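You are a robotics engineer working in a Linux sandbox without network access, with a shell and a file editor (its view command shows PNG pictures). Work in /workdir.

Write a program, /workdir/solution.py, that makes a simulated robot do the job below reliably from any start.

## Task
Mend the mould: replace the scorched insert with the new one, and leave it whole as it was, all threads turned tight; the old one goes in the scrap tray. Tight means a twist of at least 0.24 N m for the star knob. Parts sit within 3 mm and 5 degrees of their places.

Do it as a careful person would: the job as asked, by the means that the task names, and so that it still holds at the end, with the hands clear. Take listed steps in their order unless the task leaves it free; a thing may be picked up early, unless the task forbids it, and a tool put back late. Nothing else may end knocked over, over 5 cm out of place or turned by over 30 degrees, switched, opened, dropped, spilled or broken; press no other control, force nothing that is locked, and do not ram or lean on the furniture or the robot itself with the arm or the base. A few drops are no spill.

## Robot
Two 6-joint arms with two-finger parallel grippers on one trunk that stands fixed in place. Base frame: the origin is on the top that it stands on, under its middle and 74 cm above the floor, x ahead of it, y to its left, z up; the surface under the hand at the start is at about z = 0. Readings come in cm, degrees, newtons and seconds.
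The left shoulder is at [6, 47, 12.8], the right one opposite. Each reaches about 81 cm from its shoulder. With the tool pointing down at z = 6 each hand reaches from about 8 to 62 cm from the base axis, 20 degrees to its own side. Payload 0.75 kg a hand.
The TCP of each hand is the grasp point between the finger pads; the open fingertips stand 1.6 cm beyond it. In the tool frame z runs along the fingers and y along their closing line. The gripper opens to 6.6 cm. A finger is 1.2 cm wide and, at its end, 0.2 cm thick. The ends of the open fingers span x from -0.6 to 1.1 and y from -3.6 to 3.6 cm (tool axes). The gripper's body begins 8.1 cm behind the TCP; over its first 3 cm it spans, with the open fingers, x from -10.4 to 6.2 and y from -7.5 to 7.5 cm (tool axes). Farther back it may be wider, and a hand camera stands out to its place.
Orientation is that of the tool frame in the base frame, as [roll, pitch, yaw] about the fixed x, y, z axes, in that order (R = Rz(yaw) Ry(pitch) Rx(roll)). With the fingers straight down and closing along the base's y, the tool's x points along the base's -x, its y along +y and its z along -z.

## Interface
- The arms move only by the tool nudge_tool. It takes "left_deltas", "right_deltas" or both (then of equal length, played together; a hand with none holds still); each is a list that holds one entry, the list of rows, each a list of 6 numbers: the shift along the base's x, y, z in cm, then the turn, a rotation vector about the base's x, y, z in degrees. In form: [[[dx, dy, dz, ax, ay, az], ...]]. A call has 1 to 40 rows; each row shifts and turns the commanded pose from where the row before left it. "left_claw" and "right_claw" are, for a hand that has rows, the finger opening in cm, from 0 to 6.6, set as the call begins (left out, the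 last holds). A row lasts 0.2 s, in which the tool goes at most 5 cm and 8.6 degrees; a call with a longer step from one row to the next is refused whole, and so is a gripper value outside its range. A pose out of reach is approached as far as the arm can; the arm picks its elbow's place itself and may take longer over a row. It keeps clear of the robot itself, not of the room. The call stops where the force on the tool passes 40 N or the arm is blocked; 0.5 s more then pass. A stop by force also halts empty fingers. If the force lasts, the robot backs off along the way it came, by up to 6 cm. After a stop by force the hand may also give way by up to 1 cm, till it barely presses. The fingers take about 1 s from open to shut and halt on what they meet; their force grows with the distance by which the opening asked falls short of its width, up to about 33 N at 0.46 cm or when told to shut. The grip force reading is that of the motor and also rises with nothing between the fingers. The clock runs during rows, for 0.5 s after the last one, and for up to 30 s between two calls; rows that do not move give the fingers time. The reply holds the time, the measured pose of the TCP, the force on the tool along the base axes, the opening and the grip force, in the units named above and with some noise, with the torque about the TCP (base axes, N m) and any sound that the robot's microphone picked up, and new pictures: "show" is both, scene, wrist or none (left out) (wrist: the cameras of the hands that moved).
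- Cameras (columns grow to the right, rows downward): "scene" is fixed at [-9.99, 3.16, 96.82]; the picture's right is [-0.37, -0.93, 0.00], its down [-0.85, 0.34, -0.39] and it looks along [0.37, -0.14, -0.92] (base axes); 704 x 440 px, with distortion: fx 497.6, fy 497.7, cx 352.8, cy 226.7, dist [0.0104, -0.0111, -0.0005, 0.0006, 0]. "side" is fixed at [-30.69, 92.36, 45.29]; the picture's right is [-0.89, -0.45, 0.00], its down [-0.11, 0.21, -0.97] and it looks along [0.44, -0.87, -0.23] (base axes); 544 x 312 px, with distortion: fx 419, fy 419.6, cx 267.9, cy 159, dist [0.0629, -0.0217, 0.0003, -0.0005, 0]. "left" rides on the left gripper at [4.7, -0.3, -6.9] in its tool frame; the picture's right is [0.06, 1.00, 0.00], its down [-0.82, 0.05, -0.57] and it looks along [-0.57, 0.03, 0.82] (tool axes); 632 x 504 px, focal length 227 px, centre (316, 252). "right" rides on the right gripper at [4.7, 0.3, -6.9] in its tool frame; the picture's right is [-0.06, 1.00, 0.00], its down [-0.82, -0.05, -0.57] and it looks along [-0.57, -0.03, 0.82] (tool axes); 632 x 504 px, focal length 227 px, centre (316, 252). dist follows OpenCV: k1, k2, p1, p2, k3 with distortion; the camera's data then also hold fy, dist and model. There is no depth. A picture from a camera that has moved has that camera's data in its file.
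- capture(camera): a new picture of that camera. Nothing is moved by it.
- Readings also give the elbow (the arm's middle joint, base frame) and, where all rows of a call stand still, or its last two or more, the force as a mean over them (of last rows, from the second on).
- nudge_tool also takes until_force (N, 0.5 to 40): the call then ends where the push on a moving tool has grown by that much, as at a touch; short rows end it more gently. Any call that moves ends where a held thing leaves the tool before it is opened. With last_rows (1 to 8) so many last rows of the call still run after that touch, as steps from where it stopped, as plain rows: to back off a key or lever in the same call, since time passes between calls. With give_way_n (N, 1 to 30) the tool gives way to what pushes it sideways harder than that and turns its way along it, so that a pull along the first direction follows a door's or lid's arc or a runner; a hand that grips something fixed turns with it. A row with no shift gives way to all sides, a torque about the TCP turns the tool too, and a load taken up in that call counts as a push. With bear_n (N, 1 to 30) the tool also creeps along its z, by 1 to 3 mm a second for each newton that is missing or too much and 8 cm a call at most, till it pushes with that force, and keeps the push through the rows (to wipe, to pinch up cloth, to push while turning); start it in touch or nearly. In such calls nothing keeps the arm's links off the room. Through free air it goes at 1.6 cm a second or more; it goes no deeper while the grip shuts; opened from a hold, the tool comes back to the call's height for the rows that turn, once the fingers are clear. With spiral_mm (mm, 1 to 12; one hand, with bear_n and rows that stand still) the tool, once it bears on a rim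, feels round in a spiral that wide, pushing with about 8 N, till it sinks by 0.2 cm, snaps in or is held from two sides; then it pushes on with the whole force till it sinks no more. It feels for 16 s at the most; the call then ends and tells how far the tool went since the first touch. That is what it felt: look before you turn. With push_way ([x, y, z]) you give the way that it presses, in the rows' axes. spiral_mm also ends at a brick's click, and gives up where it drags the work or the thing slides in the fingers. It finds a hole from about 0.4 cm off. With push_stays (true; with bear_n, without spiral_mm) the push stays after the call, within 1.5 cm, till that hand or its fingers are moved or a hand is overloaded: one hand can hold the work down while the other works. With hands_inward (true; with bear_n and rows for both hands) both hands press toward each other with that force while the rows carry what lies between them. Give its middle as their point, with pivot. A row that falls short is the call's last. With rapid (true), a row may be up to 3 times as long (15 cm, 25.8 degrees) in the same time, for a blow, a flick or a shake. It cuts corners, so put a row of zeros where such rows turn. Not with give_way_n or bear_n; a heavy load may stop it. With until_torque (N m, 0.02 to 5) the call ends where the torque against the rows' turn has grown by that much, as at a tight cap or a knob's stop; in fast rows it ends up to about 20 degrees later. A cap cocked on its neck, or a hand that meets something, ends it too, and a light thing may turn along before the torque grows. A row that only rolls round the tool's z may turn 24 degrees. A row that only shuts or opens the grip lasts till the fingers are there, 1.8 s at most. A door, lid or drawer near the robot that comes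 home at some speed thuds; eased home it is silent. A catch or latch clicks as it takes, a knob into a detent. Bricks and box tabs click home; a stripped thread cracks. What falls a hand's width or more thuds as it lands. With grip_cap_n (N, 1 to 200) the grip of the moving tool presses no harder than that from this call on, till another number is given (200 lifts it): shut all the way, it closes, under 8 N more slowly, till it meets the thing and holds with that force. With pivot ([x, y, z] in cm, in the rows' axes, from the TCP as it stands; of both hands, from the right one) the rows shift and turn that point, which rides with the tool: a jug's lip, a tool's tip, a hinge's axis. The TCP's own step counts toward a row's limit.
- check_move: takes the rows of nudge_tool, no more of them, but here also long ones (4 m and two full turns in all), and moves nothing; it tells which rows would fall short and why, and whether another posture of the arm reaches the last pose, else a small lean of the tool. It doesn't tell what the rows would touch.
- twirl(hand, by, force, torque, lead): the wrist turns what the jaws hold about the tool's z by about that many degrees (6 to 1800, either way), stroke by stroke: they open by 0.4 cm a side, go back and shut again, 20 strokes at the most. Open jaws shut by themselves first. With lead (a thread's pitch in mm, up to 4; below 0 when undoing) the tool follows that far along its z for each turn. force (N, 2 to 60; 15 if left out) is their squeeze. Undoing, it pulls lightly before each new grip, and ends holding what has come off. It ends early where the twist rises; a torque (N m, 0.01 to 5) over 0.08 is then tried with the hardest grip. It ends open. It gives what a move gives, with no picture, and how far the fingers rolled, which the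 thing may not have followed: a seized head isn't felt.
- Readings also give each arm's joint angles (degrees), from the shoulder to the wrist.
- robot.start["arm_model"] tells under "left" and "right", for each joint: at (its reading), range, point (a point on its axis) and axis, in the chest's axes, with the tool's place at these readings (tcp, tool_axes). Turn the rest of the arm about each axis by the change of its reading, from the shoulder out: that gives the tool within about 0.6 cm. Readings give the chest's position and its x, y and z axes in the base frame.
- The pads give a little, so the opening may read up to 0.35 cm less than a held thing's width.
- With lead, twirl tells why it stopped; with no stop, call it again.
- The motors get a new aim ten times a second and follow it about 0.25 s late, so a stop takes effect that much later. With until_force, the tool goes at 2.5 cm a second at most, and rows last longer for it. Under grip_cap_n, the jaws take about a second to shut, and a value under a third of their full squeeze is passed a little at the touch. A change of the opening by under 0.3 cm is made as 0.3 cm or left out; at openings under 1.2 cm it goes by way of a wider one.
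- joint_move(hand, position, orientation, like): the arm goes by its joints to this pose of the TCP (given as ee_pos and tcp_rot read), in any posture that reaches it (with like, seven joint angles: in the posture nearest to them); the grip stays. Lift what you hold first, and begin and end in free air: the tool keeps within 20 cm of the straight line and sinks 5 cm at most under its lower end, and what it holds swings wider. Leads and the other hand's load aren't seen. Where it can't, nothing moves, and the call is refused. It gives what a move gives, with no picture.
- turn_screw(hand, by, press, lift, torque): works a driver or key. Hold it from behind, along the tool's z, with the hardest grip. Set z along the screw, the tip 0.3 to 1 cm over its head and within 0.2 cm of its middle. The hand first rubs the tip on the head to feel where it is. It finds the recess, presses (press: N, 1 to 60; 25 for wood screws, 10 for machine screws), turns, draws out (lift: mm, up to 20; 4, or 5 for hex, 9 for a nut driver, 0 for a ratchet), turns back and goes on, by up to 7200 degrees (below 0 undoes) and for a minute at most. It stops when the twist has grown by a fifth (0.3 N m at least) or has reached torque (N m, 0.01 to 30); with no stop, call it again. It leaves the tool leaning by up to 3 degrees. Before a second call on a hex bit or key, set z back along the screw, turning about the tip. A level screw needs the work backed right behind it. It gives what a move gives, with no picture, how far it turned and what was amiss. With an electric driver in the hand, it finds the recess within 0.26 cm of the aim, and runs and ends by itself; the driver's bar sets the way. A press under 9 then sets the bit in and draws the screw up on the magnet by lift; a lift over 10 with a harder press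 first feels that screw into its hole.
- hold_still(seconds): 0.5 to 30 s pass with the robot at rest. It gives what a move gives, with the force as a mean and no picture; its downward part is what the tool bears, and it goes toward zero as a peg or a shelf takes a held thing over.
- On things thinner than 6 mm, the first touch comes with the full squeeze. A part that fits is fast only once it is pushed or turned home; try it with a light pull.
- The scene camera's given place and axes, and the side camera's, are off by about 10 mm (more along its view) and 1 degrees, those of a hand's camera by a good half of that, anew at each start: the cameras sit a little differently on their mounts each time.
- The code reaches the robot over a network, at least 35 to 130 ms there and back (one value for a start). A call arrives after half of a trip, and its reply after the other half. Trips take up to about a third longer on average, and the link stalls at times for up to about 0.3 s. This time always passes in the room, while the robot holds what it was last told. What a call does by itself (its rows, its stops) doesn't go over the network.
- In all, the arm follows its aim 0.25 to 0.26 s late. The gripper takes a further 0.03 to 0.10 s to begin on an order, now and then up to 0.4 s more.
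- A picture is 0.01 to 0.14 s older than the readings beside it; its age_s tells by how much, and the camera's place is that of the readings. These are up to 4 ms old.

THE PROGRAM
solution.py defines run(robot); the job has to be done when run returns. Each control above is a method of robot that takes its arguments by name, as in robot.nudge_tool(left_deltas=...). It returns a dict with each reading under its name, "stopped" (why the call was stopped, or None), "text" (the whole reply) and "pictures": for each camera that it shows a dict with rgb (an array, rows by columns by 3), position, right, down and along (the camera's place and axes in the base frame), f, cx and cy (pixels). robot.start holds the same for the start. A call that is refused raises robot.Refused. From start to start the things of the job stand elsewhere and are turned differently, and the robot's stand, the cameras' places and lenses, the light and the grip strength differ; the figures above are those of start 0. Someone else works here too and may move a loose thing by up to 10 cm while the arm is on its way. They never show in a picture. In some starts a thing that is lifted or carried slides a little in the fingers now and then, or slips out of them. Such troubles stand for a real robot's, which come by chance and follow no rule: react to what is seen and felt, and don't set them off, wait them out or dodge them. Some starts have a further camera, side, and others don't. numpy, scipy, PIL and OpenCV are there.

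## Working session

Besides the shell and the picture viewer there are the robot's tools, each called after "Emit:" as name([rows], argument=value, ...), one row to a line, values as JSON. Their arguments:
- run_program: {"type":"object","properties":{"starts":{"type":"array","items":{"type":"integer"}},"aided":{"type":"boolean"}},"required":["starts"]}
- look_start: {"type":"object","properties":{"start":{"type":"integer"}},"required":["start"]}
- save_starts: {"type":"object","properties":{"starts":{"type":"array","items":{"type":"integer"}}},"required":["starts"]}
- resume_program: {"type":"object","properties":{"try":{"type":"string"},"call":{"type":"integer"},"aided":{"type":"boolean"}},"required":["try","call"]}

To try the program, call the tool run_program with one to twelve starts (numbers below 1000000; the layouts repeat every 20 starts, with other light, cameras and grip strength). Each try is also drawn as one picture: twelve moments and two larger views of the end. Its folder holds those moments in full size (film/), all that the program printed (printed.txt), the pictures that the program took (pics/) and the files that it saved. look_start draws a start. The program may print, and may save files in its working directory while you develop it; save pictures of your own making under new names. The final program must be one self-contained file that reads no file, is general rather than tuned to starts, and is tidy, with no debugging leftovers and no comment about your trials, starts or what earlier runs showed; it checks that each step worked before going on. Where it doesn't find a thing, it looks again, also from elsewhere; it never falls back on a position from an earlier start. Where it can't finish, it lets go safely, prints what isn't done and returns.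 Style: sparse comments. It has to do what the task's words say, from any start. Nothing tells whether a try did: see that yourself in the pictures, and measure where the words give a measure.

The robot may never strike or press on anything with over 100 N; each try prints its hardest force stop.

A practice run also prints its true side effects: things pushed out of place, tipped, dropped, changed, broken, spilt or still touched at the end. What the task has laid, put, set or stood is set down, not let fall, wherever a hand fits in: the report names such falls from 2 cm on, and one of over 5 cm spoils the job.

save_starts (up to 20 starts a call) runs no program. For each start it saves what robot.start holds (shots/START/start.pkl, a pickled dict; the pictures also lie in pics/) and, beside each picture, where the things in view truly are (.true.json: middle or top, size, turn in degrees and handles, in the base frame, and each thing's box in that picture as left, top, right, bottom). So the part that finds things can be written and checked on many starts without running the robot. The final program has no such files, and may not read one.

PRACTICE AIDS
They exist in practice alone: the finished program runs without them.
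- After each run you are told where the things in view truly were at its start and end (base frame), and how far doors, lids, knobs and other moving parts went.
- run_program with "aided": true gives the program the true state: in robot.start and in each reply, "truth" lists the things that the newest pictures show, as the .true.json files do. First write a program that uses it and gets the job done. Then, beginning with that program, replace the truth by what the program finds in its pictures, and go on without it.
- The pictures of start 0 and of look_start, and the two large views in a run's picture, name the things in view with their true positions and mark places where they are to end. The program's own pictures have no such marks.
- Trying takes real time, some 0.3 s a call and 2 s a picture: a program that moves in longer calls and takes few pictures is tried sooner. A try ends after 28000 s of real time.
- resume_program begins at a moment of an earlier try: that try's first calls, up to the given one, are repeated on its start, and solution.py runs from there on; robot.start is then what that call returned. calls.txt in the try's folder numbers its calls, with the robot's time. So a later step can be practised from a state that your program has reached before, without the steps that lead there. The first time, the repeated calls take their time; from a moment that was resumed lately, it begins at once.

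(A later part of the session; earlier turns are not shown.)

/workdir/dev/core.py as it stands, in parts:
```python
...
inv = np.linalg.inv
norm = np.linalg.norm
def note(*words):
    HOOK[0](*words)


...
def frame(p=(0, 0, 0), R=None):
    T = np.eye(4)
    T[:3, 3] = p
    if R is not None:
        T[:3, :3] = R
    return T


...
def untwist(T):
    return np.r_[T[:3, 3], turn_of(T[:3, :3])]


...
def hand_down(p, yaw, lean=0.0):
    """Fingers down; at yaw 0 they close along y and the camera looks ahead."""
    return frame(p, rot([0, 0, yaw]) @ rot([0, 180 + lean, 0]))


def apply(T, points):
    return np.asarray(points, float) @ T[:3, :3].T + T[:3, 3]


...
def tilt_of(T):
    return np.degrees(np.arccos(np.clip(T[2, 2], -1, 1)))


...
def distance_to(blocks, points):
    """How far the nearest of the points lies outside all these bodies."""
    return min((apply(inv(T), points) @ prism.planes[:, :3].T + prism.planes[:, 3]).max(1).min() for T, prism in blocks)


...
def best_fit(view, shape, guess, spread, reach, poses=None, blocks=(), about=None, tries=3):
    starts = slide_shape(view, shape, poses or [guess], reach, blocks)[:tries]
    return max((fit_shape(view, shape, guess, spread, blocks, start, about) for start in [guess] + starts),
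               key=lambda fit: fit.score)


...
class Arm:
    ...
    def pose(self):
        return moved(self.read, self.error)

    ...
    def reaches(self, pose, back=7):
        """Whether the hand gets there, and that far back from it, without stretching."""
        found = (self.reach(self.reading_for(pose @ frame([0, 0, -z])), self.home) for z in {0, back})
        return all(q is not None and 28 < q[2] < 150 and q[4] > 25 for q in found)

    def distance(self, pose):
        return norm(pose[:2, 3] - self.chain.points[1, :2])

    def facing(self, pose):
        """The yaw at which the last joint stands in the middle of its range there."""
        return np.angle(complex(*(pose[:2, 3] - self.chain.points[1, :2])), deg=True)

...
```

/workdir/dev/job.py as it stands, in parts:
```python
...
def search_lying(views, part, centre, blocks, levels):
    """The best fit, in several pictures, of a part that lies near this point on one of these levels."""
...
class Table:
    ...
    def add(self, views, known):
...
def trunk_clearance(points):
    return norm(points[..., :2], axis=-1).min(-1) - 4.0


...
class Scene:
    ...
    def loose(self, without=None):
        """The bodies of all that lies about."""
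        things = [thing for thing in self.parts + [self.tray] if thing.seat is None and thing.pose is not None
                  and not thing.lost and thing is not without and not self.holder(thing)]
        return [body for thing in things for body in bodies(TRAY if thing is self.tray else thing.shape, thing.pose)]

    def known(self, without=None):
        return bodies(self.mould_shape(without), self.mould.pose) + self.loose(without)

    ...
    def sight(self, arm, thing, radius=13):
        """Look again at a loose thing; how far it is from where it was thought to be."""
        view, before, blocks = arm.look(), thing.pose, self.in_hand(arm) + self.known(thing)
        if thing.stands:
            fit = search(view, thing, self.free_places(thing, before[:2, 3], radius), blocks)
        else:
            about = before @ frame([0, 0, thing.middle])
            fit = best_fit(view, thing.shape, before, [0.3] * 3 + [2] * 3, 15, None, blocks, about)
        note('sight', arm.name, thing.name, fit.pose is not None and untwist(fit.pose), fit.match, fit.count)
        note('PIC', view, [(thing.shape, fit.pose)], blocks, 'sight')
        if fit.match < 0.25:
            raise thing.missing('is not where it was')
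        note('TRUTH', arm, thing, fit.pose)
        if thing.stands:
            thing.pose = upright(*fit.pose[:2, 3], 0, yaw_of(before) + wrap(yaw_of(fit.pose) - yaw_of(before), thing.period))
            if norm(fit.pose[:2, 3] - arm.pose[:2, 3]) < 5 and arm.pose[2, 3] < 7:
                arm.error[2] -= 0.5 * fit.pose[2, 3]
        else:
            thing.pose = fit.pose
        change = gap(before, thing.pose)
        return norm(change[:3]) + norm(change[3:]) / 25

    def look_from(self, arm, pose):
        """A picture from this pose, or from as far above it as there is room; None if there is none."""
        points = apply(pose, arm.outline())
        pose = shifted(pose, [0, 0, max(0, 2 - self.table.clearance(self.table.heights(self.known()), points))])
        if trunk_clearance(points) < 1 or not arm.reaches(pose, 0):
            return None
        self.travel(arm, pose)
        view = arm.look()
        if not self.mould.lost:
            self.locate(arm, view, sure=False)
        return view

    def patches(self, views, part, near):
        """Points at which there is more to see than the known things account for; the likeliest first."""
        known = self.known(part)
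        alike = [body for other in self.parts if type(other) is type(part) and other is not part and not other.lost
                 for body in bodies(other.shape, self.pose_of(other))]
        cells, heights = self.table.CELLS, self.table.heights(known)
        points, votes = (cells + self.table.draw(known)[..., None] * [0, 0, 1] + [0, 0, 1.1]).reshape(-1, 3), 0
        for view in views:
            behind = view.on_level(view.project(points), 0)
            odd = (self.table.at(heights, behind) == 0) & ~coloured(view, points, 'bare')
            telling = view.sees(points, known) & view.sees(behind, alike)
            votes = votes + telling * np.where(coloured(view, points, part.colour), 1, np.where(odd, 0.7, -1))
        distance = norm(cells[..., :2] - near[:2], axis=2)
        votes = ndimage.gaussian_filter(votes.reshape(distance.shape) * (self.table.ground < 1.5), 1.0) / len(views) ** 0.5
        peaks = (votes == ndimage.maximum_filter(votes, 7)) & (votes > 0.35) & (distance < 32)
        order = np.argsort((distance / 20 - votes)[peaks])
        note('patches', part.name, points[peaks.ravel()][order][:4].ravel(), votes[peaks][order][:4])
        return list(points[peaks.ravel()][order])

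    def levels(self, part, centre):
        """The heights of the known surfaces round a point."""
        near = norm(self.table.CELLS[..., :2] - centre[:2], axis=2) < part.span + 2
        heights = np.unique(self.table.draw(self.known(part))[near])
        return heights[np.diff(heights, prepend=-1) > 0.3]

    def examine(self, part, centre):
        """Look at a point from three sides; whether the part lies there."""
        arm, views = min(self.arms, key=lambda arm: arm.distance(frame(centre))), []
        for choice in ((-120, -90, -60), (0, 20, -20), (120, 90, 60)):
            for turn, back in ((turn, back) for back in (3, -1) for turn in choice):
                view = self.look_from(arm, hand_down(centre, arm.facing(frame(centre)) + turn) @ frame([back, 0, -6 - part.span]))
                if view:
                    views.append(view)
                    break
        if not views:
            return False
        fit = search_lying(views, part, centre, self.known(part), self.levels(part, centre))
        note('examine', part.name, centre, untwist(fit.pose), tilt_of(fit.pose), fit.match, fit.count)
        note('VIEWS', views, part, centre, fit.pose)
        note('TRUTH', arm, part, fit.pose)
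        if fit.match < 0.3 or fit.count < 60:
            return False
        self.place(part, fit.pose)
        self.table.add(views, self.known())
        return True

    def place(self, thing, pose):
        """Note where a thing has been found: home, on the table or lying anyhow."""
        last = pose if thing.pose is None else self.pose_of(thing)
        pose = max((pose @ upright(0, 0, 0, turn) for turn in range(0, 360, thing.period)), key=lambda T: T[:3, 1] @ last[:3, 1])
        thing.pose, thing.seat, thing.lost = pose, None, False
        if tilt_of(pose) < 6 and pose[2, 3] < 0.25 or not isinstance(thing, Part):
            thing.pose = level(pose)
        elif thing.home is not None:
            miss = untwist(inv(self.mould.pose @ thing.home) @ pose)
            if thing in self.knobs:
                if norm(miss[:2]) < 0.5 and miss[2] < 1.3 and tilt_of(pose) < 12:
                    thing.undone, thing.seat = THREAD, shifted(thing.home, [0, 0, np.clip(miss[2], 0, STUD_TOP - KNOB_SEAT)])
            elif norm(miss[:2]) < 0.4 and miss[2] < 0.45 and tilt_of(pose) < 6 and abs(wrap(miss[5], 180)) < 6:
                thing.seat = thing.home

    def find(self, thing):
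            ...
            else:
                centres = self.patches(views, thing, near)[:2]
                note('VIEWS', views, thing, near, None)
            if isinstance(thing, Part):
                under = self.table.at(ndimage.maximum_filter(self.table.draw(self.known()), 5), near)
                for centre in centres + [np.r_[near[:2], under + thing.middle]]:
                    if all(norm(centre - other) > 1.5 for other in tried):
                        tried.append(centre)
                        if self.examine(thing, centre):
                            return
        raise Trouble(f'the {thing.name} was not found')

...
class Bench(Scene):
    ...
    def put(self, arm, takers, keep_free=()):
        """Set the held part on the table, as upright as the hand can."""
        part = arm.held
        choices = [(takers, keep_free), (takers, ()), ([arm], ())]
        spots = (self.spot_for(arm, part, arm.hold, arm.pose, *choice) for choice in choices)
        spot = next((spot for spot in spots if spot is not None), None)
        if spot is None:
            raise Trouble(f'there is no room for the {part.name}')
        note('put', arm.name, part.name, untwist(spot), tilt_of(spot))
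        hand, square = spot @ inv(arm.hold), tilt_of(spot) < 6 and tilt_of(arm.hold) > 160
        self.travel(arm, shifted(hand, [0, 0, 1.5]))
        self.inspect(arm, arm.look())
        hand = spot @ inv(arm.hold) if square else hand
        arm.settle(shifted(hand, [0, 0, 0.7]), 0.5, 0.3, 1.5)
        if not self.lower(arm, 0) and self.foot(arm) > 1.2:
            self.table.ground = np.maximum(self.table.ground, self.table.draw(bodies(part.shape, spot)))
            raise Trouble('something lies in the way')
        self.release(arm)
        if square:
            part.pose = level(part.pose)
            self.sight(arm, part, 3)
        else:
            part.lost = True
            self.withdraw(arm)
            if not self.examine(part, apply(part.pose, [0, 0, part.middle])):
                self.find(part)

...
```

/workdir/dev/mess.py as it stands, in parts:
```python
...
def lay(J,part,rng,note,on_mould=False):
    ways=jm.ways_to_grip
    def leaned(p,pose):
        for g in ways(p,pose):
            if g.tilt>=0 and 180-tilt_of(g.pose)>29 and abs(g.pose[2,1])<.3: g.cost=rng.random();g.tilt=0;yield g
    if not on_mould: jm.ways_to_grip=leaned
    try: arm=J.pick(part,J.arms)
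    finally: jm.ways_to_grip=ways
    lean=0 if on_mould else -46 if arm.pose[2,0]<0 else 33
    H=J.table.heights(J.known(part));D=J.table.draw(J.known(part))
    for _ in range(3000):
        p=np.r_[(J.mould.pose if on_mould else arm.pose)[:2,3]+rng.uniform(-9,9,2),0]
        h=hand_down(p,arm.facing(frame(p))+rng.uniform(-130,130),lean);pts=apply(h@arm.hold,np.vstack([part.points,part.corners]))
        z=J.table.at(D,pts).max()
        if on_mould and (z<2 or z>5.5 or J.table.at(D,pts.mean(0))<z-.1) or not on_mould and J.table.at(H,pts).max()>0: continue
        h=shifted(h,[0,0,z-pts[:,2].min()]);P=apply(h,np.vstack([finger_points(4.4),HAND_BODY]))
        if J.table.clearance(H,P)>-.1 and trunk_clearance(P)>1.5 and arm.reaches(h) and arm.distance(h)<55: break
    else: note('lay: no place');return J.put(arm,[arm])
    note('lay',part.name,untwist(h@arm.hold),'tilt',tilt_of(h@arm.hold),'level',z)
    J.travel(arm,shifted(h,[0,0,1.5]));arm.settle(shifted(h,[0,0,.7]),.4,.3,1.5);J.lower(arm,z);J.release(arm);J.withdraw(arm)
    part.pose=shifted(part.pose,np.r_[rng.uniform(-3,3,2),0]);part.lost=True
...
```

```bash
cd /workdir/dev; python3 - <<'E'
j=open('job.py').read()
j=j.replace('''        distance = norm(cells[..., :2] - near[:2], axis=2)
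        votes = ndimage.gaussian_filter(votes.reshape(distance.shape) * (self.table.ground < 1.5), 1.0) / len(views) ** 0.5
        peaks = (votes == ndimage.maximum_filter(votes, 7)) & (votes > 0.35) & (distance < 32)
''','''        distance, trunk, *shoulders = (norm(cells[..., :2] - point[:2], axis=2) for point in
                                       [near, np.zeros(2)] + [arm.chain.points[0] for arm in self.arms])
        votes = ndimage.gaussian_filter(votes.reshape(distance.shape) * (self.table.ground < 1.5), 1.0) / len(views) ** 0.5
        peaks = (votes == ndimage.maximum_filter(votes, 7)) & (votes > 0.35) & (distance < 32)
        peaks &= (trunk > 6.5) & (np.minimum(*shoulders) > 14) & (np.minimum(*shoulders) < 58)
''')
old=j[j.index('    def examine'):j.index('    def place(')]
new='''    def examine(self, part, centre, earlier):
        """Look at a point from three sides; whether the part lies there."""
        arm, views = min(self.arms, key=lambda arm: arm.distance(frame(centre))), []
        for choice in ((-120, -90, -60), (0, 20, -20), (120, 90, 60)):
            for turn, back in ((turn, back) for back in (3, -1) for turn in choice):
                view = self.look_from(arm, hand_down(centre, arm.facing(frame(centre)) + turn) @ frame([back, 0, -6 - part.span]))
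                if view:
                    views.append(view)
                    break
        if not views:
            return False
        earlier += views
        fit = search_lying(views, part, centre, self.known(part), self.levels(part, centre))
        note('examine', part.name, centre, untwist(fit.pose), tilt_of(fit.pose), fit.match, fit.count)
        note('VIEWS', views, part, centre, fit.pose)
        note('TRUTH', arm, part, fit.pose)
        if fit.match < 0.33 or fit.count < 60 or distance_to(self.loose(part), apply(fit.pose, [[0, 0, part.middle]])) < 0.3:
            return False
        self.place(part, fit.pose)
        self.table.add(views, self.known())
        return True

'''
j=j.replace(old,new)
j=j.replace("if self.examine(thing, centre):","if self.examine(thing, centre, views):")
j=j.replace("if not self.examine(part, apply(part.pose, [0, 0, part.middle])):","if not self.examine(part, apply(part.pose, [0, 0, part.middle]), []):")
j=j.replace("best_fit(view, thing.shape, before, [0.3] * 3 + [2] * 3, 15, None, blocks, about)","best_fit(view, thing.shape, before, [0.7] * 3 + [2] * 3, 40, None, blocks, about)")
j=j.replace("if trunk_clearance(points) < 1 or not arm.reaches(pose, 0):","if trunk_clearance(points) < 1 or arm.distance(pose) > 60 or not arm.reaches(pose, 0):")
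open('job.py','w').write(j)
c=open('core.py').read()
c=c.replace('''    return min((apply(inv(T), points) @ prism.planes[:, :3].T + prism.planes[:, 3]).max(1).min() for T, prism in blocks)
''','''    return min([np.inf] + [(apply(inv(T), points) @ prism.planes[:, :3].T + prism.planes[:, 3]).max(1).min() for T, prism in blocks])
''')
open('core.py','w').write(c)
m=open('mess.py').read()
m=m.replace("-46 if arm.pose[2,0]<0 else 33","33 if arm.pose[2,0]<0 else -46")
open('mess.py','w').write(m)
E
cat ../solution.py
```

```text
import sys;sys.path.insert(0,'/workdir/dev')
from mess import practise
def run(robot): practise(robot,2)
```

Emit:
run_program(starts=[94,95,96,97,98,99,100,101], aided=true)

```text
start 94: the program ran to its end; ended at 429 s after 176 calls; force stops 0; side effects: none; picture: runs/024_start94/film.png
truly, at the start (base frame, cm): insert middle [26.0, -1.8, 2.6], turned -90.0 degrees; insert middle [26.0, -4.6, 2.6], turned -90.0 degrees; insert middle [11.2, -15.5, 1.2], turned 102.0 degrees; mould top plate middle [26.0, -6.0, 5.6], turned -90.0 degrees; star knob middle [26.0, 1.4, 6.3], turned -90.0 degrees; star knob middle [26.0, -13.4, 6.3], turned -90.0 degrees; scorched insert middle [26.0, -7.4, 2.6], turned -90.0 degrees; scrap tray top [18.8, -27.4, 0.4], turned -108.0 degrees; stock box middle [61.5, 44.6, 7.5], turned -92.0 degrees; stock box middle [61.5, 45.0, 2.5], turned -85.0 degrees; scrap tray middle [18.8, -27.4, 1.4], turned -108.0 degrees; stock jar middle [61.8, -49.0, 5.5], turned 130.0 degrees; stock jar middle [63.0, -59.0, 5.5], turned 90.0 degrees
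truly, at the end (base frame, cm): insert middle [26.0, -1.9, 2.6], turned -90.0 degrees; insert middle [26.0, -4.7, 2.6], turned -90.0 degrees; insert middle [11.2, -15.5, 1.2], turned 102.0 degrees; mould top plate middle [26.0, -6.1, 5.6], turned -90.0 degrees; star knob middle [8.2, -1.1, 1.2], turned 85.0 degrees; star knob middle [26.0, -13.5, 6.3], turned -90.0 degrees; scorched insert middle [26.0, -7.5, 2.6], turned -90.0 degrees; scrap tray top [18.8, -27.4, 0.4], turned -108.0 degrees; scrap tray middle [18.8, -27.4, 1.4], turned -108.0 degrees; mould bolster middle [26.0, -6.1, 3.1], turned -90.0 degrees; leaflet middle [53.7, 4.5, 13.3], turned -79.0 degrees; stock box middle [61.5, 44.6, 7.5], turned -92.0 degrees

start 95: the program ran to its end; ended at 464 s after 244 calls; force stops 0; side effects: none; picture: runs/024_start95/film.png
truly, at the start (base frame, cm): insert middle [26.0, 8.2, 2.6], turned -90.0 degrees; insert middle [26.0, 5.4, 2.6], turned -90.0 degrees; insert middle [15.7, 12.8, 1.2], turned -31.0 degrees; insert middle [26.0, -0.2, 2.6], turned -90.0 degrees; mould top plate middle [26.0, 4.0, 5.6], turned -90.0 degrees; star knob middle [26.0, 11.4, 6.3], turned -90.0 degrees; star knob middle [26.0, -3.4, 6.3], turned -90.0 degrees; scorched insert middle [26.0, 2.6, 2.6], turned -90.0 degrees; scrap tray top [35.4, -19.6, 0.4], turned -59.0 degrees; scrap tray middle [35.4, -19.6, 1.4], turned -59.0 degrees; leaflet middle [47.0, 14.9, 13.3], turned -104.0 degrees; mould bolster middle [26.0, 4.0, 3.1], turned -90.0 degrees; stock jar middle [61.8, -39.0, 5.5], turned 130.0 degrees
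truly, at the end (base frame, cm): insert middle [26.0, 8.2, 2.6], turned -90.0 degrees; insert middle [26.0, 5.4, 2.6], turned -90.0 degrees; insert middle [14.3, 11.1, 1.2], turned -38.0 degrees; insert middle [26.0, -0.2, 2.6], turned -90.0 degrees; mould top plate middle [26.0, 4.0, 5.6], turned -90.0 degrees; star knob middle [21.9, 20.6, 1.2], turned 77.0 degrees; star knob middle [26.0, -3.4, 6.3], turned -90.0 degrees; scorched insert middle [26.0, 2.6, 2.6], turned -90.0 degrees; scrap tray top [35.4, -19.6, 0.4], turned -59.0 degrees; mould bolster middle [26.0, 4.0, 3.1], turned -90.0 degrees; leaflet middle [47.0, 14.9, 13.3], turned -104.0 degrees; scrap tray middle [35.4, -19.6, 1.4], turned -59.0 degrees

start 96: the program ran to its end; ended at 638 s after 316 calls; force stops 10, the hardest at 47 N; side effects: none; picture: runs/024_start96/film.png
truly, at the start (base frame, cm): insert middle [26.0, 8.2, 2.6], turned -90.0 degrees; insert middle [26.0, 5.4, 2.6], turned -90.0 degrees; insert middle [35.6, 4.5, 1.2], turned -1.0 degrees; insert middle [26.0, -0.2, 2.6], turned -90.0 degrees; mould top plate middle [26.0, 4.0, 5.6], turned -90.0 degrees; star knob middle [26.0, 11.4, 6.3], turned -90.0 degrees; star knob middle [26.0, -3.4, 6.3], turned -90.0 degrees; scorched insert middle [26.0, 2.6, 2.6], turned -90.0 degrees; scrap tray top [12.8, -1.3, 0.4], turned -86.0 degrees; leaflet middle [53.1, 9.9, 13.3], turned -97.0 degrees; mould bolster middle [26.0, 4.0, 3.1], turned -90.0 degrees; scrap tray middle [12.8, -1.3, 1.4], turned -86.0 degrees; stock box middle [61.5, 54.6, 7.5], turned -92.0 degrees; stock jar middle [61.8, -39.0, 5.5], turned 130.0 degrees
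truly, at the end (base frame, cm): insert middle [26.1, 8.0, 2.6], turned -90.0 degrees; insert middle [26.1, 5.2, 2.6], turned -90.0 degrees; insert middle [14.4, 10.7, 1.2], turned -34.0 degrees; insert middle [26.1, -0.3, 2.6], turned -90.0 degrees; mould top plate middle [26.1, 3.8, 5.6], turned -90.0 degrees; star knob middle [27.6, 23.5, 1.2], turned 168.0 degrees; star knob middle [26.0, -3.6, 6.3], turned -90.0 degrees; scorched insert middle [26.1, 2.4, 2.6], turned -90.0 degrees; scrap tray top [13.9, -1.4, 0.4], turned -67.0 degrees; scrap tray middle [13.9, -1.4, 1.4], turned -67.0 degrees; mould bolster middle [26.1, 3.8, 3.1], turned -90.0 degrees; leaflet middle [53.1, 9.9, 13.3], turned -97.0 degrees

start 97: the program ran to its end; ended at 444 s after 236 calls; force stops 0; side effects: none; picture: runs/024_start97/film.png
truly, at the start (base frame, cm): insert middle [29.1, -14.6, 1.2], turned -177.0 degrees; mould top plate middle [21.0, -6.0, 5.6], turned -90.0 degrees; star knob middle [21.0, 1.4, 6.3], turned -90.0 degrees; star knob middle [21.0, -13.4, 6.3], turned -90.0 degrees; scrap tray top [19.0, -29.0, 0.4], turned -20.0 degrees; stock box middle [56.5, 44.6, 7.5], turned -92.0 degrees; stock box middle [56.5, 45.0, 2.5], turned -85.0 degrees; scrap tray middle [19.0, -29.0, 1.4], turned -20.0 degrees; leaflet middle [45.5, -15.3, 13.3], turned -82.0 degrees; mould bolster middle [21.0, -6.0, 3.1], turned -90.0 degrees
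truly, at the end (base frame, cm): insert middle [29.9, -22.0, 1.2], turned -179.0 degrees; mould top plate middle [21.0, -6.0, 5.6], turned -90.0 degrees; star knob middle [10.8, 1.9, 1.2], turned 31.0 degrees; star knob middle [21.0, -13.4, 6.3], turned -90.0 degrees; scrap tray top [19.0, -29.0, 0.4], turned -20.0 degrees; leaflet middle [45.5, -15.3, 13.3], turned -82.0 degrees; scrap tray middle [19.0, -29.0, 1.4], turned -20.0 degrees; mould bolster middle [21.0, -6.0, 3.1], turned -90.0 degrees; stock jar middle [56.8, -49.0, 5.5], turned 130.0 degrees; stock box middle [56.5, 44.6, 7.5], turned -92.0 degrees; stock box middle [56.5, 45.0, 2.5], turned -85.0 degrees

start 98: the program ran to its end; ended at 442 s after 230 calls; force stops 0; side effects: none; picture: runs/024_start98/film.png
truly, at the start (base frame, cm): insert middle [21.6, 13.7, 1.2], turned -134.0 degrees; mould top plate middle [31.0, 4.0, 5.6], turned -90.0 degrees; star knob middle [31.0, 11.4, 6.3], turned -90.0 degrees; star knob middle [31.0, -3.4, 6.3], turned -90.0 degrees; scrap tray top [32.3, -21.5, 0.4], turned 21.0 degrees; leaflet middle [48.5, 10.6, 13.3], turned -92.0 degrees; scrap tray middle [32.3, -21.5, 1.4], turned 21.0 degrees; mould bolster middle [31.0, 4.0, 3.1], turned -90.0 degrees
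truly, at the end (base frame, cm): insert middle [15.8, 16.6, 1.2], turned -32.0 degrees; mould top plate middle [31.1, 3.9, 5.6], turned -90.0 degrees; star knob middle [32.1, 20.0, 1.2], turned -30.0 degrees; star knob middle [31.0, -3.5, 6.3], turned -90.0 degrees; scrap tray top [32.3, -21.5, 0.4], turned 21.0 degrees; mould bolster middle [31.1, 3.9, 3.1], turned -90.0 degrees; leaflet middle [48.5, 10.6, 13.3], turned -92.0 degrees; scrap tray middle [32.3, -21.5, 1.4], turned 21.0 degrees

start 99: the program ran to its end; ended at 499 s after 263 calls; force stops 0; side effects: none; picture: runs/024_start99/film.png
truly, at the start (base frame, cm): insert middle [21.7, -19.9, 1.2], turned 130.0 degrees; mould top plate middle [26.0, -6.0, 5.6], turned -90.0 degrees; star knob middle [26.0, 1.4, 6.3], turned -90.0 degrees; star knob middle [26.0, -13.4, 6.3], turned -90.0 degrees; scrap tray top [31.4, -31.4, 0.4], turned -63.0 degrees; mould bolster middle [26.0, -6.0, 3.1], turned -90.0 degrees; leaflet middle [53.7, 1.0, 13.3], turned -77.0 degrees; scrap tray middle [31.4, -31.4, 1.4], turned -63.0 degrees
truly, at the end (base frame, cm): insert middle [20.5, -28.5, 1.2], turned -61.0 degrees; insert middle [26.0, -10.2, 2.6], turned -90.0 degrees; mould top plate middle [26.0, -6.0, 5.6], turned -90.0 degrees; star knob middle [13.8, 7.0, 1.2], turned -88.0 degrees; star knob middle [26.0, -13.4, 6.3], turned -90.0 degrees; scorched insert middle [26.0, -7.4, 2.6], turned -90.0 degrees; scrap tray top [31.4, -31.4, 0.4], turned -63.0 degrees; mould bolster middle [26.0, -6.0, 3.1], turned -90.0 degrees; scrap tray middle [31.4, -31.4, 1.4], turned -63.0 degrees; leaflet middle [53.7, 1.0, 13.3], turned -77.0 degrees

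start 100: the program ran to its end; ended at 555 s after 278 calls; force stops 0; side effects: none; picture: runs/024_start100/film.png
truly, at the start (base frame, cm): insert middle [21.0, 3.2, 2.6], turned -90.0 degrees; insert middle [21.0, 0.4, 2.6], turned -90.0 degrees; insert middle [14.7, -15.0, 1.2], turned 101.0 degrees; insert middle [21.0, -5.2, 2.6], turned -90.0 degrees; mould top plate middle [21.0, -1.0, 5.6], turned -90.0 degrees; star knob middle [21.0, 6.4, 6.3], turned -90.0 degrees; star knob middle [21.0, -8.4, 6.3], turned -90.0 degrees; scorched insert middle [21.0, -2.4, 2.6], turned -90.0 degrees; scrap tray top [25.6, -27.3, 0.4], turned -100.0 degrees; leaflet middle [46.4, -2.2, 13.3], turned -102.0 degrees; mould bolster middle [21.0, -1.0, 3.1], turned -90.0 degrees; scrap tray middle [25.6, -27.3, 1.4], turned -100.0 degrees; stock jar middle [56.8, -44.0, 5.5], turned 130.0 degrees; stock jar middle [58.0, -54.0, 5.5], turned 90.0 degrees
truly, at the end (base frame, cm): insert middle [21.1, 3.3, 2.6], turned -90.0 degrees; insert middle [21.1, 0.5, 2.6], turned -90.0 degrees; insert middle [10.5, -17.1, 1.2], turned 120.0 degrees; insert middle [21.1, -5.1, 2.6], turned -89.0 degrees; mould top plate middle [21.1, -0.9, 5.6], turned -90.0 degrees; star knob middle [23.3, 18.1, 1.2], turned 31.0 degrees; star knob middle [21.1, -8.3, 6.3], turned -87.0 degrees; scorched insert middle [21.1, -2.3, 2.6], turned -90.0 degrees; scrap tray top [25.6, -27.3, 0.4], turned -100.0 degrees; mould bolster middle [21.1, -0.9, 3.1], turned -90.0 degrees; scrap tray middle [25.6, -27.3, 1.4], turned -100.0 degrees; leaflet middle [46.4, -2.2, 13.3], turned -102.0 degrees; stock box middle [56.5, 49.6, 7.5], turned -92.0 degrees

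start 101: the program ran to its end; ended at 490 s after 259 calls; force stops 0; side effects: mould insert2 is still touched; picture: runs/024_start101/film.png
truly, at the start (base frame, cm): insert middle [19.8, -20.0, 1.2], turned 106.0 degrees; mould top plate middle [21.0, -6.0, 5.6], turned -90.0 degrees; star knob middle [21.0, 1.4, 6.3], turned -90.0 degrees; star knob middle [21.0, -13.4, 6.3], turned -90.0 degrees; scrap tray top [25.5, -34.6, 0.4], turned 9.0 degrees; stock box middle [56.5, 44.6, 7.5], turned -92.0 degrees; stock box middle [56.5, 45.0, 2.5], turned -85.0 degrees; stock jar middle [56.8, -49.0, 5.5], turned 130.0 degrees; scrap tray middle [25.5, -34.6, 1.4], turned 9.0 degrees; stock jar middle [58.0, -59.0, 5.5], turned 90.0 degrees; leaflet middle [41.9, -1.4, 13.3], turned -95.0 degrees
truly, at the end (base frame, cm): insert middle [13.9, -22.5, 11.7], turned -148.0 degrees; mould top plate middle [21.0, -6.0, 5.6], turned -90.0 degrees; star knob middle [15.6, 20.8, 1.2], turned -91.0 degrees; star knob middle [21.0, -13.4, 6.3], turned -90.0 degrees; scrap tray top [25.5, -34.6, 0.4], turned 9.0 degrees; scrap tray middle [25.5, -34.6, 1.4], turned 9.0 degrees; mould bolster middle [21.0, -6.0, 3.1], turned -90.0 degrees; leaflet middle [41.9, -1.4, 13.3], turned -95.0 degrees; stock box middle [56.5, 44.6, 7.5], turned -92.0 degrees; stock box middle [56.5, 45.0, 2.5], turned -85.0 degrees
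```

```bash
cd /workdir; for s in 94 95 96 97 98 99 100 101; do echo "#### $s"; awk '/===== 2[0-9]/{p=1} p' runs/024_start$s/log.txt | grep -A1 "=====\|lay\|examine\|grasp\| put \|trouble\|stood\|DONE\|FAILED\|Trouble\|stopped\|lower\|bad grip" | grep -v "^--\|travel\|glimpse\|feel\|settled" | cut -c1-190; done 2>&1 | head -330
```

```text
#### 94
 102   201 ===== 20 star knob mode 0
 102   201 grasp left star knob [26.06  9.45  2.35] -12.26 0.00 3.10 -1 -3.48
 114   217 lay star knob [  22.78    1.06    5.31    2.36    1.28 -132.2 ] tilt 2.13 level 5.25
 121   230 lower star knob 5.31 5.25
 127   236 --- recover
 139   262 examine star knob [ 23.5 -23.    3.9] [ 22.58 -21.12   4.33  89.15  32.89 -60.54] 89.16 0.24 369
      true-fit [3.5  8.89 1.96] true [26.0, -13.5, 6.3] yaw -90.00 tilt 0 fit tilt 89.16 mould [26.  -6.1] -0.00
 145   312 examine star knob [24.17 -1.16  6.75] [20.41  0.6   4.04 22.07 82.83 24.66] 84.87 0.26 266
      true-fit [-13.65  -1.53  -2.95] true [8.2, -1.1, 1.2] yaw 85.00 tilt 180 fit tilt 84.87 mould [26.  -6.1] -0.00
 176   429 FAILED Traceback (most recent call last):
  File "/workdir/dev/mess.py", line 43, in practise
    lay(J,part,rng,note,mode==0);note('--- recover');J.recover()
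                                                     ~~~~~~~~~^^
    raise Trouble(f'the {thing.name} was not found')
core.Trouble: the star knob was not found

#### 95
  91   192 ===== 20 new insert mode 2
  91   192 grasp left new insert [15.86 13.6   1.94] 60.75 35.00 2.20 0 -0.09
 104   210 lay new insert [ 21.65  19.69   1.5  -71.88 -55.91  60.45] tilt 85.61 level 0.00
 110   223 lower new insert 0.19 0.00
 118   233 --- recover
 131   263 examine new insert [20.  20.   1.1] [ 20.9   19.66   1.43  60.43 -79.92 -81.01] 89.09 0.56 522
      true-fit [ 0.01 -0.1   0.06] true [19.9, 19.5, 1.5] yaw -106.00 tilt 90 fit tilt 89.09 mould [26.  4.] -0.00
 131   263 grasp left new insert [19.07 20.17  2.66] -15.63 30.00 2.20 0 -0.31
 142   280 lay new insert [ 14.14  11.1    0.65 -10.6  -31.78 139.47] tilt 25.62 level 0.00
 147   290 lower new insert 0.20 0.00
 155   298 --- recover
 166   324 examine new insert [14.5 12.5  1.1] [ 14.1   11.41   0.09   0.62   0.66 142.72] 0.69 0.61 522
      true-fit [ 0.15 -0.   -0.09] true [14.3, 11.1, 1.2] yaw -38.00 tilt 0 fit tilt 0.69 mould [26.  4.] -0.00
 166   324 stood new insert [ 14.1   11.41   0.     0.     0.   142.73]
 166   324 ===== 21 star knob mode 2
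 166   324 grasp left star knob [24.89 20.11  2.49] -10.65 45.00 3.10 0 -0.33
 181   345 lay star knob [  21.52   20.93    1.45   94.67   24.24 -122.97] tilt 75.14 level 0.00
 188   360 lower star knob 0.16 0.00
 194   367 --- recover
 207   397 examine star knob [21.5 20.   1.1] [ 22.09  20.77   0.91  61.66 -10.8  -91.53] 55.41 0.48 342
      true-fit [-0.02  0.01 -0.17] true [21.4, 19.9, 1.4] yaw -113.00 tilt 59 fit tilt 55.41 mould [26.  4.] -0.00
 207   397 grasp left star knob [20.45 19.71  2.96] 24.07 31.05 3.10 0 -0.24
 219   416 lay star knob [ 21.98  21.59   0.45   7.52 -16.21  50.21] tilt 17.30 level 0.00
 225   428 lower star knob 0.23 0.00
 231   434 --- recover
 244   464 examine star knob [22.  21.   1.1] [21.69 21.04  0.22  0.28  0.54 48.11] 0.60 0.56 281
      true-fit [ 0.04 -0.03 -0.17] true [21.9, 20.6, 1.2] yaw 77.00 tilt 0 fit tilt 0.60 mould [26.  4.] -0.00
 244   464 stood star knob [21.69 21.04  0.    0.    0.   48.11]
 244   464 DONE
#### 96
 103   208 ===== 20 star knob mode 1
 103   208 grasp left star knob [26.6  20.65  2.65] 42.71 35.00 3.10 0 -0.31
 115   225 lay star knob [  26.96   22.49    2.09  -44.79 -111.7  -116.99] tilt 90.96 level 0.00
 124   242 lower star knob -0.06 0.00
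 130   248 --- recover
 143   281 examine star knob [26.5 24.   1.1] [ 26.45  22.71   1.86 -46.54  85.14  73.02] 88.36 0.43 368
      true-fit [-0.06  0.03 -0.4 ] true [26.8, 23.6, 1.5] yaw 164.00 tilt 90 fit tilt 88.36 mould [26.1  3.8] -0.00
 143   281 grasp left star knob [26.81 24.7   2.63] 75.32 36.65 3.10 6.32 1.21
 155   303 put left star knob [ 27.5   24.5    0.     0.     0.   150.37] 0.00
 163   320 lower star knob 0.04 0
 176   350 examine star knob [27.75 24.54  1.55] [27.57 23.64  0.08 -0.33 -0.45 19.25] 0.56 0.61 293
      true-fit [-0.09  0.13 -0.03] true [27.6, 23.5, 1.2] yaw 168.00 tilt 0 fit tilt 0.56 mould [26.1  3.8] -0.00
 176   350 stood star knob [ 27.57  23.64   0.     0.     0.   139.25]
 176   350 ===== 21 new insert mode 0
 176   350 grasp left new insert [35.71  4.7   2.95] -2.81 0.00 3.00 -1 -3.46
 190   371 lay new insert [  23.09    7.49    5.27   -0.57   -0.74 -103.13] tilt 0.81 level 5.25
 197   383 lower new insert 5.20 5.25
 203   391 --- recover
 214   417 examine new insert [18.5  5.5  1.1] [  18.2     4.44    1.08 -100.91   43.56  103.83] 89.51 0.57 406
      true-fit [0.07 0.12 0.01] true [17.4, 5.2, 1.1] yaw 136.00 tilt 90 fit tilt 89.51 mould [26.1  3.8] -0.00
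 214   417 grasp left new insert [17.37  5.3   1.99] 136.17 2.85 3.00 42.51 4.48
 222   441 stopped stopped in row 3 (left hand): the force on the tool passed its limit at 47 N (the readings are from after the stop); the commanded pose is now the measured one
 223   442 stopped stopped in row 3 (left hand): the force on the tool passed its limit at 42 N (the readings are from after the stop); the commanded pose is now the measured one
 233   454 stopped stopped in row 3 (left hand): the force on the tool passed its limit at 44 N (the readings are from after the stop); the commanded pose is now the measured one
 234   456 bad grip 0.00
 234   456 trouble the new insert was not gripped
 247   489 examine new insert [18.   6.   1.1] [ 17.41   6.91   1.26  95.24 -49.41  93.23] 91.13 0.57 481
      true-fit [ 0.1   0.07 -0.14] true [18.2, 5.8, 1.1] yaw 124.00 tilt 90 fit tilt 91.13 mould [26.1  3.8] -0.00
 247   489 grasp left new insert [18.21  5.77  2.12] -55.02 12.00 3.00 32.13 3.64
 257   512 stopped stopped in row 3 (left hand): the force on the tool passed its limit at 47 N (the readings are from after the stop); the commanded pose is now the measured one
 258   514 stopped stopped in row 3 (left hand): the force on the tool passed its limit at 44 N (the readings are from after the stop); the commanded pose is now the measured one
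 259   515 stopped stopped in row 3 (left hand): the force on the tool passed its limit at 43 N (the readings are from after the stop); the commanded pose is now the measured one
 260   517 stopped stopped in row 3 (left hand): the force on the tool passed its limit at 42 N (the readings are from after the stop); the commanded pose is now the measured one
 261   518 stopped stopped in row 3 (left hand): the force on the tool passed its limit at 41 N (the readings are from after the stop); the commanded pose is now the measured one
 264   522 stopped stopped in row 3 (left hand): the force on the tool passed its limit at 44 N (the readings are from after the stop); the commanded pose is now the measured one
 266   524 stopped stopped in row 3 (left hand): the force on the tool passed its limit at 40 N (the readings are from after the stop); the commanded pose is now the measured one
 268   527 bad grip 0.00
 268   527 trouble the new insert was not gripped
 281   557 examine new insert [18.   7.   1.1] [ 18.93   6.3    1.08 -90.33  50.81  92.44] 88.65 0.56 454
      true-fit [ 0.09  0.08 -0.01] true [18.4, 7.2, 1.1] yaw 120.00 tilt 90 fit tilt 88.65 mould [26.1  3.8] -0.00
 281   557 grasp left new insert [18.01  7.81  2.39] 121.24 24.00 3.00 17.65 1.26
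 295   587 put left new insert [ 15.5   11.     0.     0.     0.   149.78] 0.00
 303   608 lower new insert 0.45 0
 316   638 examine new insert [15.29 11.14  1.66] [ 14.26  10.72   0.05   0.66   1.1  146.94] 0.96 0.61 522
      true-fit [ 0.09  0.14 -0.05] true [14.4, 10.7, 1.2] yaw -34.00 tilt 0 fit tilt 0.96 mould [26.1  3.8] -0.00
 316   638 stood new insert [ 14.26  10.72   0.     0.     0.   146.95]
 316   638 DONE
#### 97
 100   206 ===== 20 star knob mode 0
 100   206 grasp left star knob [21.55  9.49  2.35] -4.20 0.00 3.10 -1 -3.46
 111   221 lay star knob [19.26 -0.99  5.28 -0.19  1.14 22.17] tilt 1.15 level 5.25
 118   231 lower star knob 5.17 5.25
 124   238 --- recover
 136   265 examine star knob [19.5  -1.    6.35] [19.39 -1.09  5.21  1.05  0.65 21.8 ] 1.23 0.61 297
      true-fit [ 0.05 -0.09  0.04] true [19.3, -1.1, 6.4] yaw 52.00 tilt 0 fit tilt 1.23 mould [21. -6.] -0.00
 136   265 grasp right star knob [19.47 -1.1   7.56] 21.79 1.23 3.10 -1 -3.50
 147   296 put right star knob [11.    2.    0.    0.    0.    0.45] 0.00
 153   305 lower star knob 0.15 0
 157   310 sight right star knob [11.04  1.81  0.19 -0.04 -0.07 -0.02] 0.52 93
 157   310 stood star knob [11.04  1.81  0.    0.    0.   -0.02]
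 157   310 ===== 21 new insert mode 1
 157   310 grasp right new insert [ 29.2  -15.55   2.41] 92.32 30.00 2.20 0 -0.14
 174   335 lay new insert [ 29.61 -23.13   1.33 -50.67 -44.84  73.99] tilt 62.39 level 0.00
 182   348 lower new insert -0.52 0.00
 190   357 --- recover
 203   385 examine new insert [ 27.  -22.5   1.1] [ 28.05 -22.37   1.43  66.62 -72.25 -73.27] 89.37 0.56 506
      true-fit [-0.03 -0.17  0.06] true [26.8, -22.3, 1.5] yaw -94.00 tilt 90 fit tilt 89.37 mould [21. -6.] -0.00
 203   385 grasp right new insert [ 26.67 -22.26   2.32] 175.17 12.00 2.20 30.37 1.36
 216   403 put right new insert [ 30.5  -21.11   0.76 -30.57  -0.09   0.07] 30.57
 221   412 lower new insert 0.44 0
 236   444 examine new insert [ 30.65 -20.51   2.29] [ 29.98 -22.14   0.09  -0.01  -0.43   1.24] 0.43 0.63 492
      true-fit [-0.04 -0.01 -0.09] true [29.9, -22.0, 1.2] yaw -179.00 tilt 0 fit tilt 0.43 mould [21. -6.] -0.00
 236   444 stood new insert [ 29.98 -22.14   0.     0.     0.     1.24]
 236   444 DONE
#### 98
 101   203 ===== 20 new insert mode 1
 101   203 grasp left new insert [21.32 13.1   2.41] 44.37 30.00 3.00 0 -0.27
 114   220 lay new insert [ 17.53  16.56   0.98 -89.54   7.83 146.48] tilt 62.89 level 0.00
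 121   235 lower new insert -0.13 0.00
 127   242 --- recover
 140   274 examine new insert [16.5 17.5  1.1] [ 17.51  17.09   1.11  -8.07 -89.46  -7.67] 89.73 0.58 492
      true-fit [ 0.17  0.08 -0.01] true [16.4, 17.4, 1.1] yaw -10.00 tilt 90 fit tilt 89.73 mould [31.1  3.9] -0.00
 140   274 grasp left new insert [15.82 17.39  1.85] 169.97 35.00 3.00 7.73 1.11
 152   299 put left new insert [ 15.62  16.93   0.13  -8.65   2.57 149.52] 6.67
 159   314 lower new insert -0.05 0
 171   335 examine new insert [15.45 17.05  1.29] [ 15.65  16.51   0.23   0.61   0.62 148.39] 0.65 0.62 492
      true-fit [ 0.24  0.07 -0.23] true [15.8, 16.6, 1.2] yaw -32.00 tilt 0 fit tilt 0.65 mould [31.1  3.9] -0.00
 171   335 stood new insert [ 15.65  16.51   0.     0.     0.   148.39]
 171   335 ===== 21 star knob mode 0
 171   335 grasp left star knob [30.55 19.95  2.35] -14.52 0.00 3.10 -1 -3.49
 184   355 lay star knob [ 33.02   9.54   5.3    0.65   1.77 -38.46] tilt 1.85 level 5.25
 190   365 lower star knob 5.27 5.25
 196   371 --- recover
 207   396 examine star knob [33.5  10.    6.35] [33.3   9.36  5.27  0.91  0.05 20.91] 0.91 0.59 288
      true-fit [ 0.04  0.   -0.02] true [33.3, 9.5, 6.4] yaw -9.00 tilt 0 fit tilt 0.91 mould [31.1  3.9] -0.00
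 207   396 grasp left star knob [33.35  9.29  7.61] -39.09 0.91 3.10 -1 -3.45
 219   427 put left star knob [ 32.    20.     0.     0.     0.   -60.48] 0.00
 226   438 lower star knob 0.26 0
 230   442 sight left star knob [ 32.1   19.9    0.16  -0.05   0.05 -61.24] 0.52 89
 230   442 stood star knob [ 32.1   19.9    0.     0.     0.   -61.24]
 230   442 DONE
#### 99
 113   221 ===== 20 new insert mode 2
 113   221 grasp right new insert [ 22.4  -20.04   1.98] 130.48 30.00 3.00 0 0.13
 127   245 lay new insert [ 17.39 -22.72   0.98 -87.37   9.96 143.68] tilt 62.58 level 0.00
 133   257 lower new insert 0.14 0.00
 139   264 --- recover
 152   292 examine new insert [ 16.5 -23.    1.1] [  17.24  -23.34    1.14 -119.41   15.3   121.61] 89.08 0.55 452
      true-fit [ 0.15  0.1  -0.06] true [15.8, -23.4, 1.1] yaw 166.00 tilt 90 fit tilt 89.08 mould [26. -6.] -0.00
 152   292 grasp right new insert [ 15.4  -22.87   2.38] -13.52 30.02 3.00 0 -0.21
 166   318 lay new insert [ 20.98 -27.91   0.49  13.78  23.6  -59.17] tilt 26.10 level 0.00
 172   331 lower new insert 0.10 0.00
 178   339 --- recover
 191   366 examine new insert [ 21.  -28.    1.1] [ 20.82 -28.12   0.16   0.4    0.24 119.07] 0.39 0.58 528
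      true-fit [ 0.1   0.07 -0.16] true [20.5, -28.5, 1.2] yaw -61.00 tilt 0 fit tilt 0.39 mould [26. -6.] -0.00
 191   366 stood new insert [ 20.82 -28.12   0.     0.     0.   -60.93]
 191   366 ===== 21 star knob mode 1
 191   366 grasp left star knob [25.57 11.13  2.28] -11.27 30.00 3.10 0 -0.36
 205   392 lay star knob [17.7  19.1   1.32 -5.24 60.62  9.45] tilt 60.76 level 0.00
 215   408 lower star knob -0.19 0.00
 221   415 --- recover
 234   443 examine star knob [20.  19.5  1.1] [18.33 19.13  0.97 17.59 58.37 58.76] 58.01 0.53 327
      true-fit [-0.09 -0.05 -0.18] true [18.8, 18.9, 1.4] yaw 55.00 tilt 59 fit tilt 58.01 mould [26. -6.] -0.00
 234   443 grasp left star knob [19.53 19.62  2.65] 9.70 9.25 3.10 10.54 0.37
 245   462 put left star knob [  12.5     6.5     0.     -0.     -0.   -120.23] 0.00
 251   476 lower star knob 0.34 0
 263   499 examine star knob [12.65  6.83  1.9 ] [14.25  7.52  0.18  0.93  0.75  1.76] 1.20 0.62 284
      true-fit [-0.07 -0.06 -0.13] true [13.8, 7.0, 1.2] yaw -88.00 tilt 0 fit tilt 1.20 mould [26. -6.] -0.00
 263   499 stood star knob [  14.25    7.52    0.     -0.     -0.   -118.23]
 263   499 DONE
#### 100
  96   201 ===== 20 star knob mode 0
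  96   201 grasp left star knob [21.65 14.07  2.35] -4.38 0.00 3.10 -1 -3.46
 107   216 lay star knob [ 22.71   4.22   5.27   0.32   0.52 -36.37] tilt 0.60 level 5.25
 115   228 lower star knob 5.21 5.25
 121   235 --- recover
 132   260 examine star knob [23.5   3.5   6.35] [ 22.69   4.18   8.33 -36.67 175.81   0.04] 179.59 0.47 397
      true-fit [-0.03 -0.05 -0.78] true [22.6, 4.0, 6.4] yaw -7.00 tilt 0 fit tilt 179.59 mould [21. -1.] -0.00
 132   260 grasp left star knob [23.21  4.13  7.57] -6.44 35.00 3.10 97.62 4.09
 144   291 put left star knob [21.5  18.51  1.53 23.33 87.33 23.18] 89.57
 150   305 lower star knob 0.37 0
 163   334 examine star knob [23.04 18.45  1.93] [  24.53   19.45    1.77 -121.93   -5.57  125.34] 88.37 0.47 362
      true-fit [ 0.11 -0.13 -0.3 ] true [23.4, 19.2, 1.5] yaw 89.00 tilt 90 fit tilt 88.37 mould [21. -1.] -0.00
 163   334 grasp left star knob [22.4  19.41  2.45] -1.09 45.33 3.10 10.36 0.98
 178   367 put left star knob [23.25 18.5   0.17  0.14 -9.78  0.06] 9.78
 186   383 lower star knob 0.08 0
 198   408 examine star knob [23.06 18.47  1.72] [23.4  18.39  0.23  0.74  0.34  0.39] 0.82 0.58 285
      true-fit [-0.02 -0.14 -0.18] true [23.3, 18.1, 1.2] yaw 31.00 tilt 0 fit tilt 0.82 mould [21. -1.] -0.00
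 198   408 stood star knob [23.4  18.39  0.    0.    0.    0.39]
 198   408 ===== 21 new insert mode 1
 198   408 grasp right new insert [ 14.3  -15.19   1.94] -168.44 35.00 2.20 0 -0.01
 210   433 lay new insert [  7.89 -17.88   1.49  47.61  82.59  96.75] tilt 81.14 level 0.00
 218   449 lower new insert -0.23 0.00
 226   458 --- recover
 239   488 examine new insert [  9.  -17.    1.1] [  7.68 -17.51   1.51  53.47  90.41  89.65] 90.52 0.58 450
      true-fit [ 0.11 -0.01 -0.  ] true [8.9, -17.0, 1.5] yaw 119.00 tilt 90 fit tilt 90.52 mould [21.1 -0.9] -0.00
 239   488 grasp right new insert [  8.89 -16.84   2.38] 28.86 12.00 2.20 31.52 1.04
 254   512 put right new insert [  9.5  -17.5    0.     0.     0.   119.32] 0.00
 264   530 lower new insert -0.01 0
 278   555 examine new insert [ 10.61 -16.59   1.19] [ 10.25 -17.02   0.15   0.15   0.31 119.18] 0.28 0.63 492
      true-fit [ 0.19 -0.03 -0.15] true [10.5, -17.1, 1.2] yaw 120.00 tilt 0 fit tilt 0.28 mould [21.1 -0.9] -0.00
 278   555 stood new insert [ 10.25 -17.02   0.     0.     0.   119.18]
 278   555 DONE
#### 101
  93   202 ===== 20 star knob mode 2
  93   202 grasp left star knob [21.63 10.05  2.24] 64.62 35.00 3.10 0 -0.23
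 106   221 lay star knob [ 23.32  11.6    2.11  36.72 -89.82 -57.67] tilt 91.51 level 0.00
 114   235 lower star knob 0.36 0.00
 120   243 --- recover
 133   273 examine star knob [22.  12.5  1.1] [  22.96   11.98    1.9   119.63  -35.05 -127.39] 88.75 0.42 370
      true-fit [ 0.14 -0.1  -0.43] true [22.0, 11.6, 1.5] yaw -106.00 tilt 90 fit tilt 88.75 mould [21. -6.] -0.00
 133   273 grasp left star knob [20.86 12.41  2.56] -15.37 46.33 3.10 0 0.11
 157   305 lay star knob [  16.09   20.68    0.38   -3.98  -11.49 -107.88] tilt 10.43 level 0.00
 161   315 lower star knob 0.23 0.00
 167   323 --- recover
 180   353 examine star knob [16.  21.   1.1] [15.7  20.82  0.28  0.26  0.97  6.24] 1.00 0.57 297
      true-fit [ 0.01 -0.08 -0.23] true [15.8, 20.2, 1.2] yaw -84.00 tilt 0 fit tilt 1.00 mould [21. -6.] -0.00
 180   353 grasp left star knob [15.8  20.81  2.63] 6.24 1.00 3.10 -1 -3.43
 191   373 put left star knob [  15.5    21.5     0.     -0.     -0.   -120.17] 0.00
 196   379 lower star knob 0.35 0
 200   384 sight left star knob [  15.48   21.49    0.33   -0.01    0.05 -120.62] 0.52 93
 200   384 stood star knob [  15.48   21.49    0.     -0.     -0.   -120.62]
 200   384 ===== 21 new insert mode 1
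 200   384 grasp right new insert [ 20.24 -20.22   2.41] 106.99 30.00 3.00 0 -0.18
 214   408 lay new insert [ 15.14 -21.56   1.01 -78.25  28.69 120.29] tilt 66.07 level 0.00
 219   420 lower new insert 0.30 0.00
 225   426 --- recover
 238   453 examine new insert [ 14.5 -21.    1.1] [ 13.58 -20.6    1.15 104.11 -40.43 100.61] 91.81 0.50 492
      true-fit [ 0.04  0.04 -0.01] true [14.3, -21.9, 1.1] yaw 136.00 tilt 90 fit tilt 91.81 mould [21. -6.] -0.00
 238   453 grasp right new insert [ 14.74 -21.66   1.94] -42.81 24.00 3.00 20.81 1.11
 253   480 trouble there is no room for the new insert
 254   482 trouble there is no room for the new insert
 255   484 trouble there is no room for the new insert
 256   485 trouble there is no room for the new insert
 257   487 trouble there is no room for the new insert
 258   488 trouble there is no room for the new insert
 259   490 trouble there is no room for the new insert
 259   490 FAILED Traceback (most recent call last):
  File "/workdir/dev/mess.py", line 46, in practise
    if isinstance(t,Trouble): raise t
                              ^^^^^^^
    raise Trouble(f'there is no room for the {part.name}')
core.Trouble: there is no room for the new insert
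```

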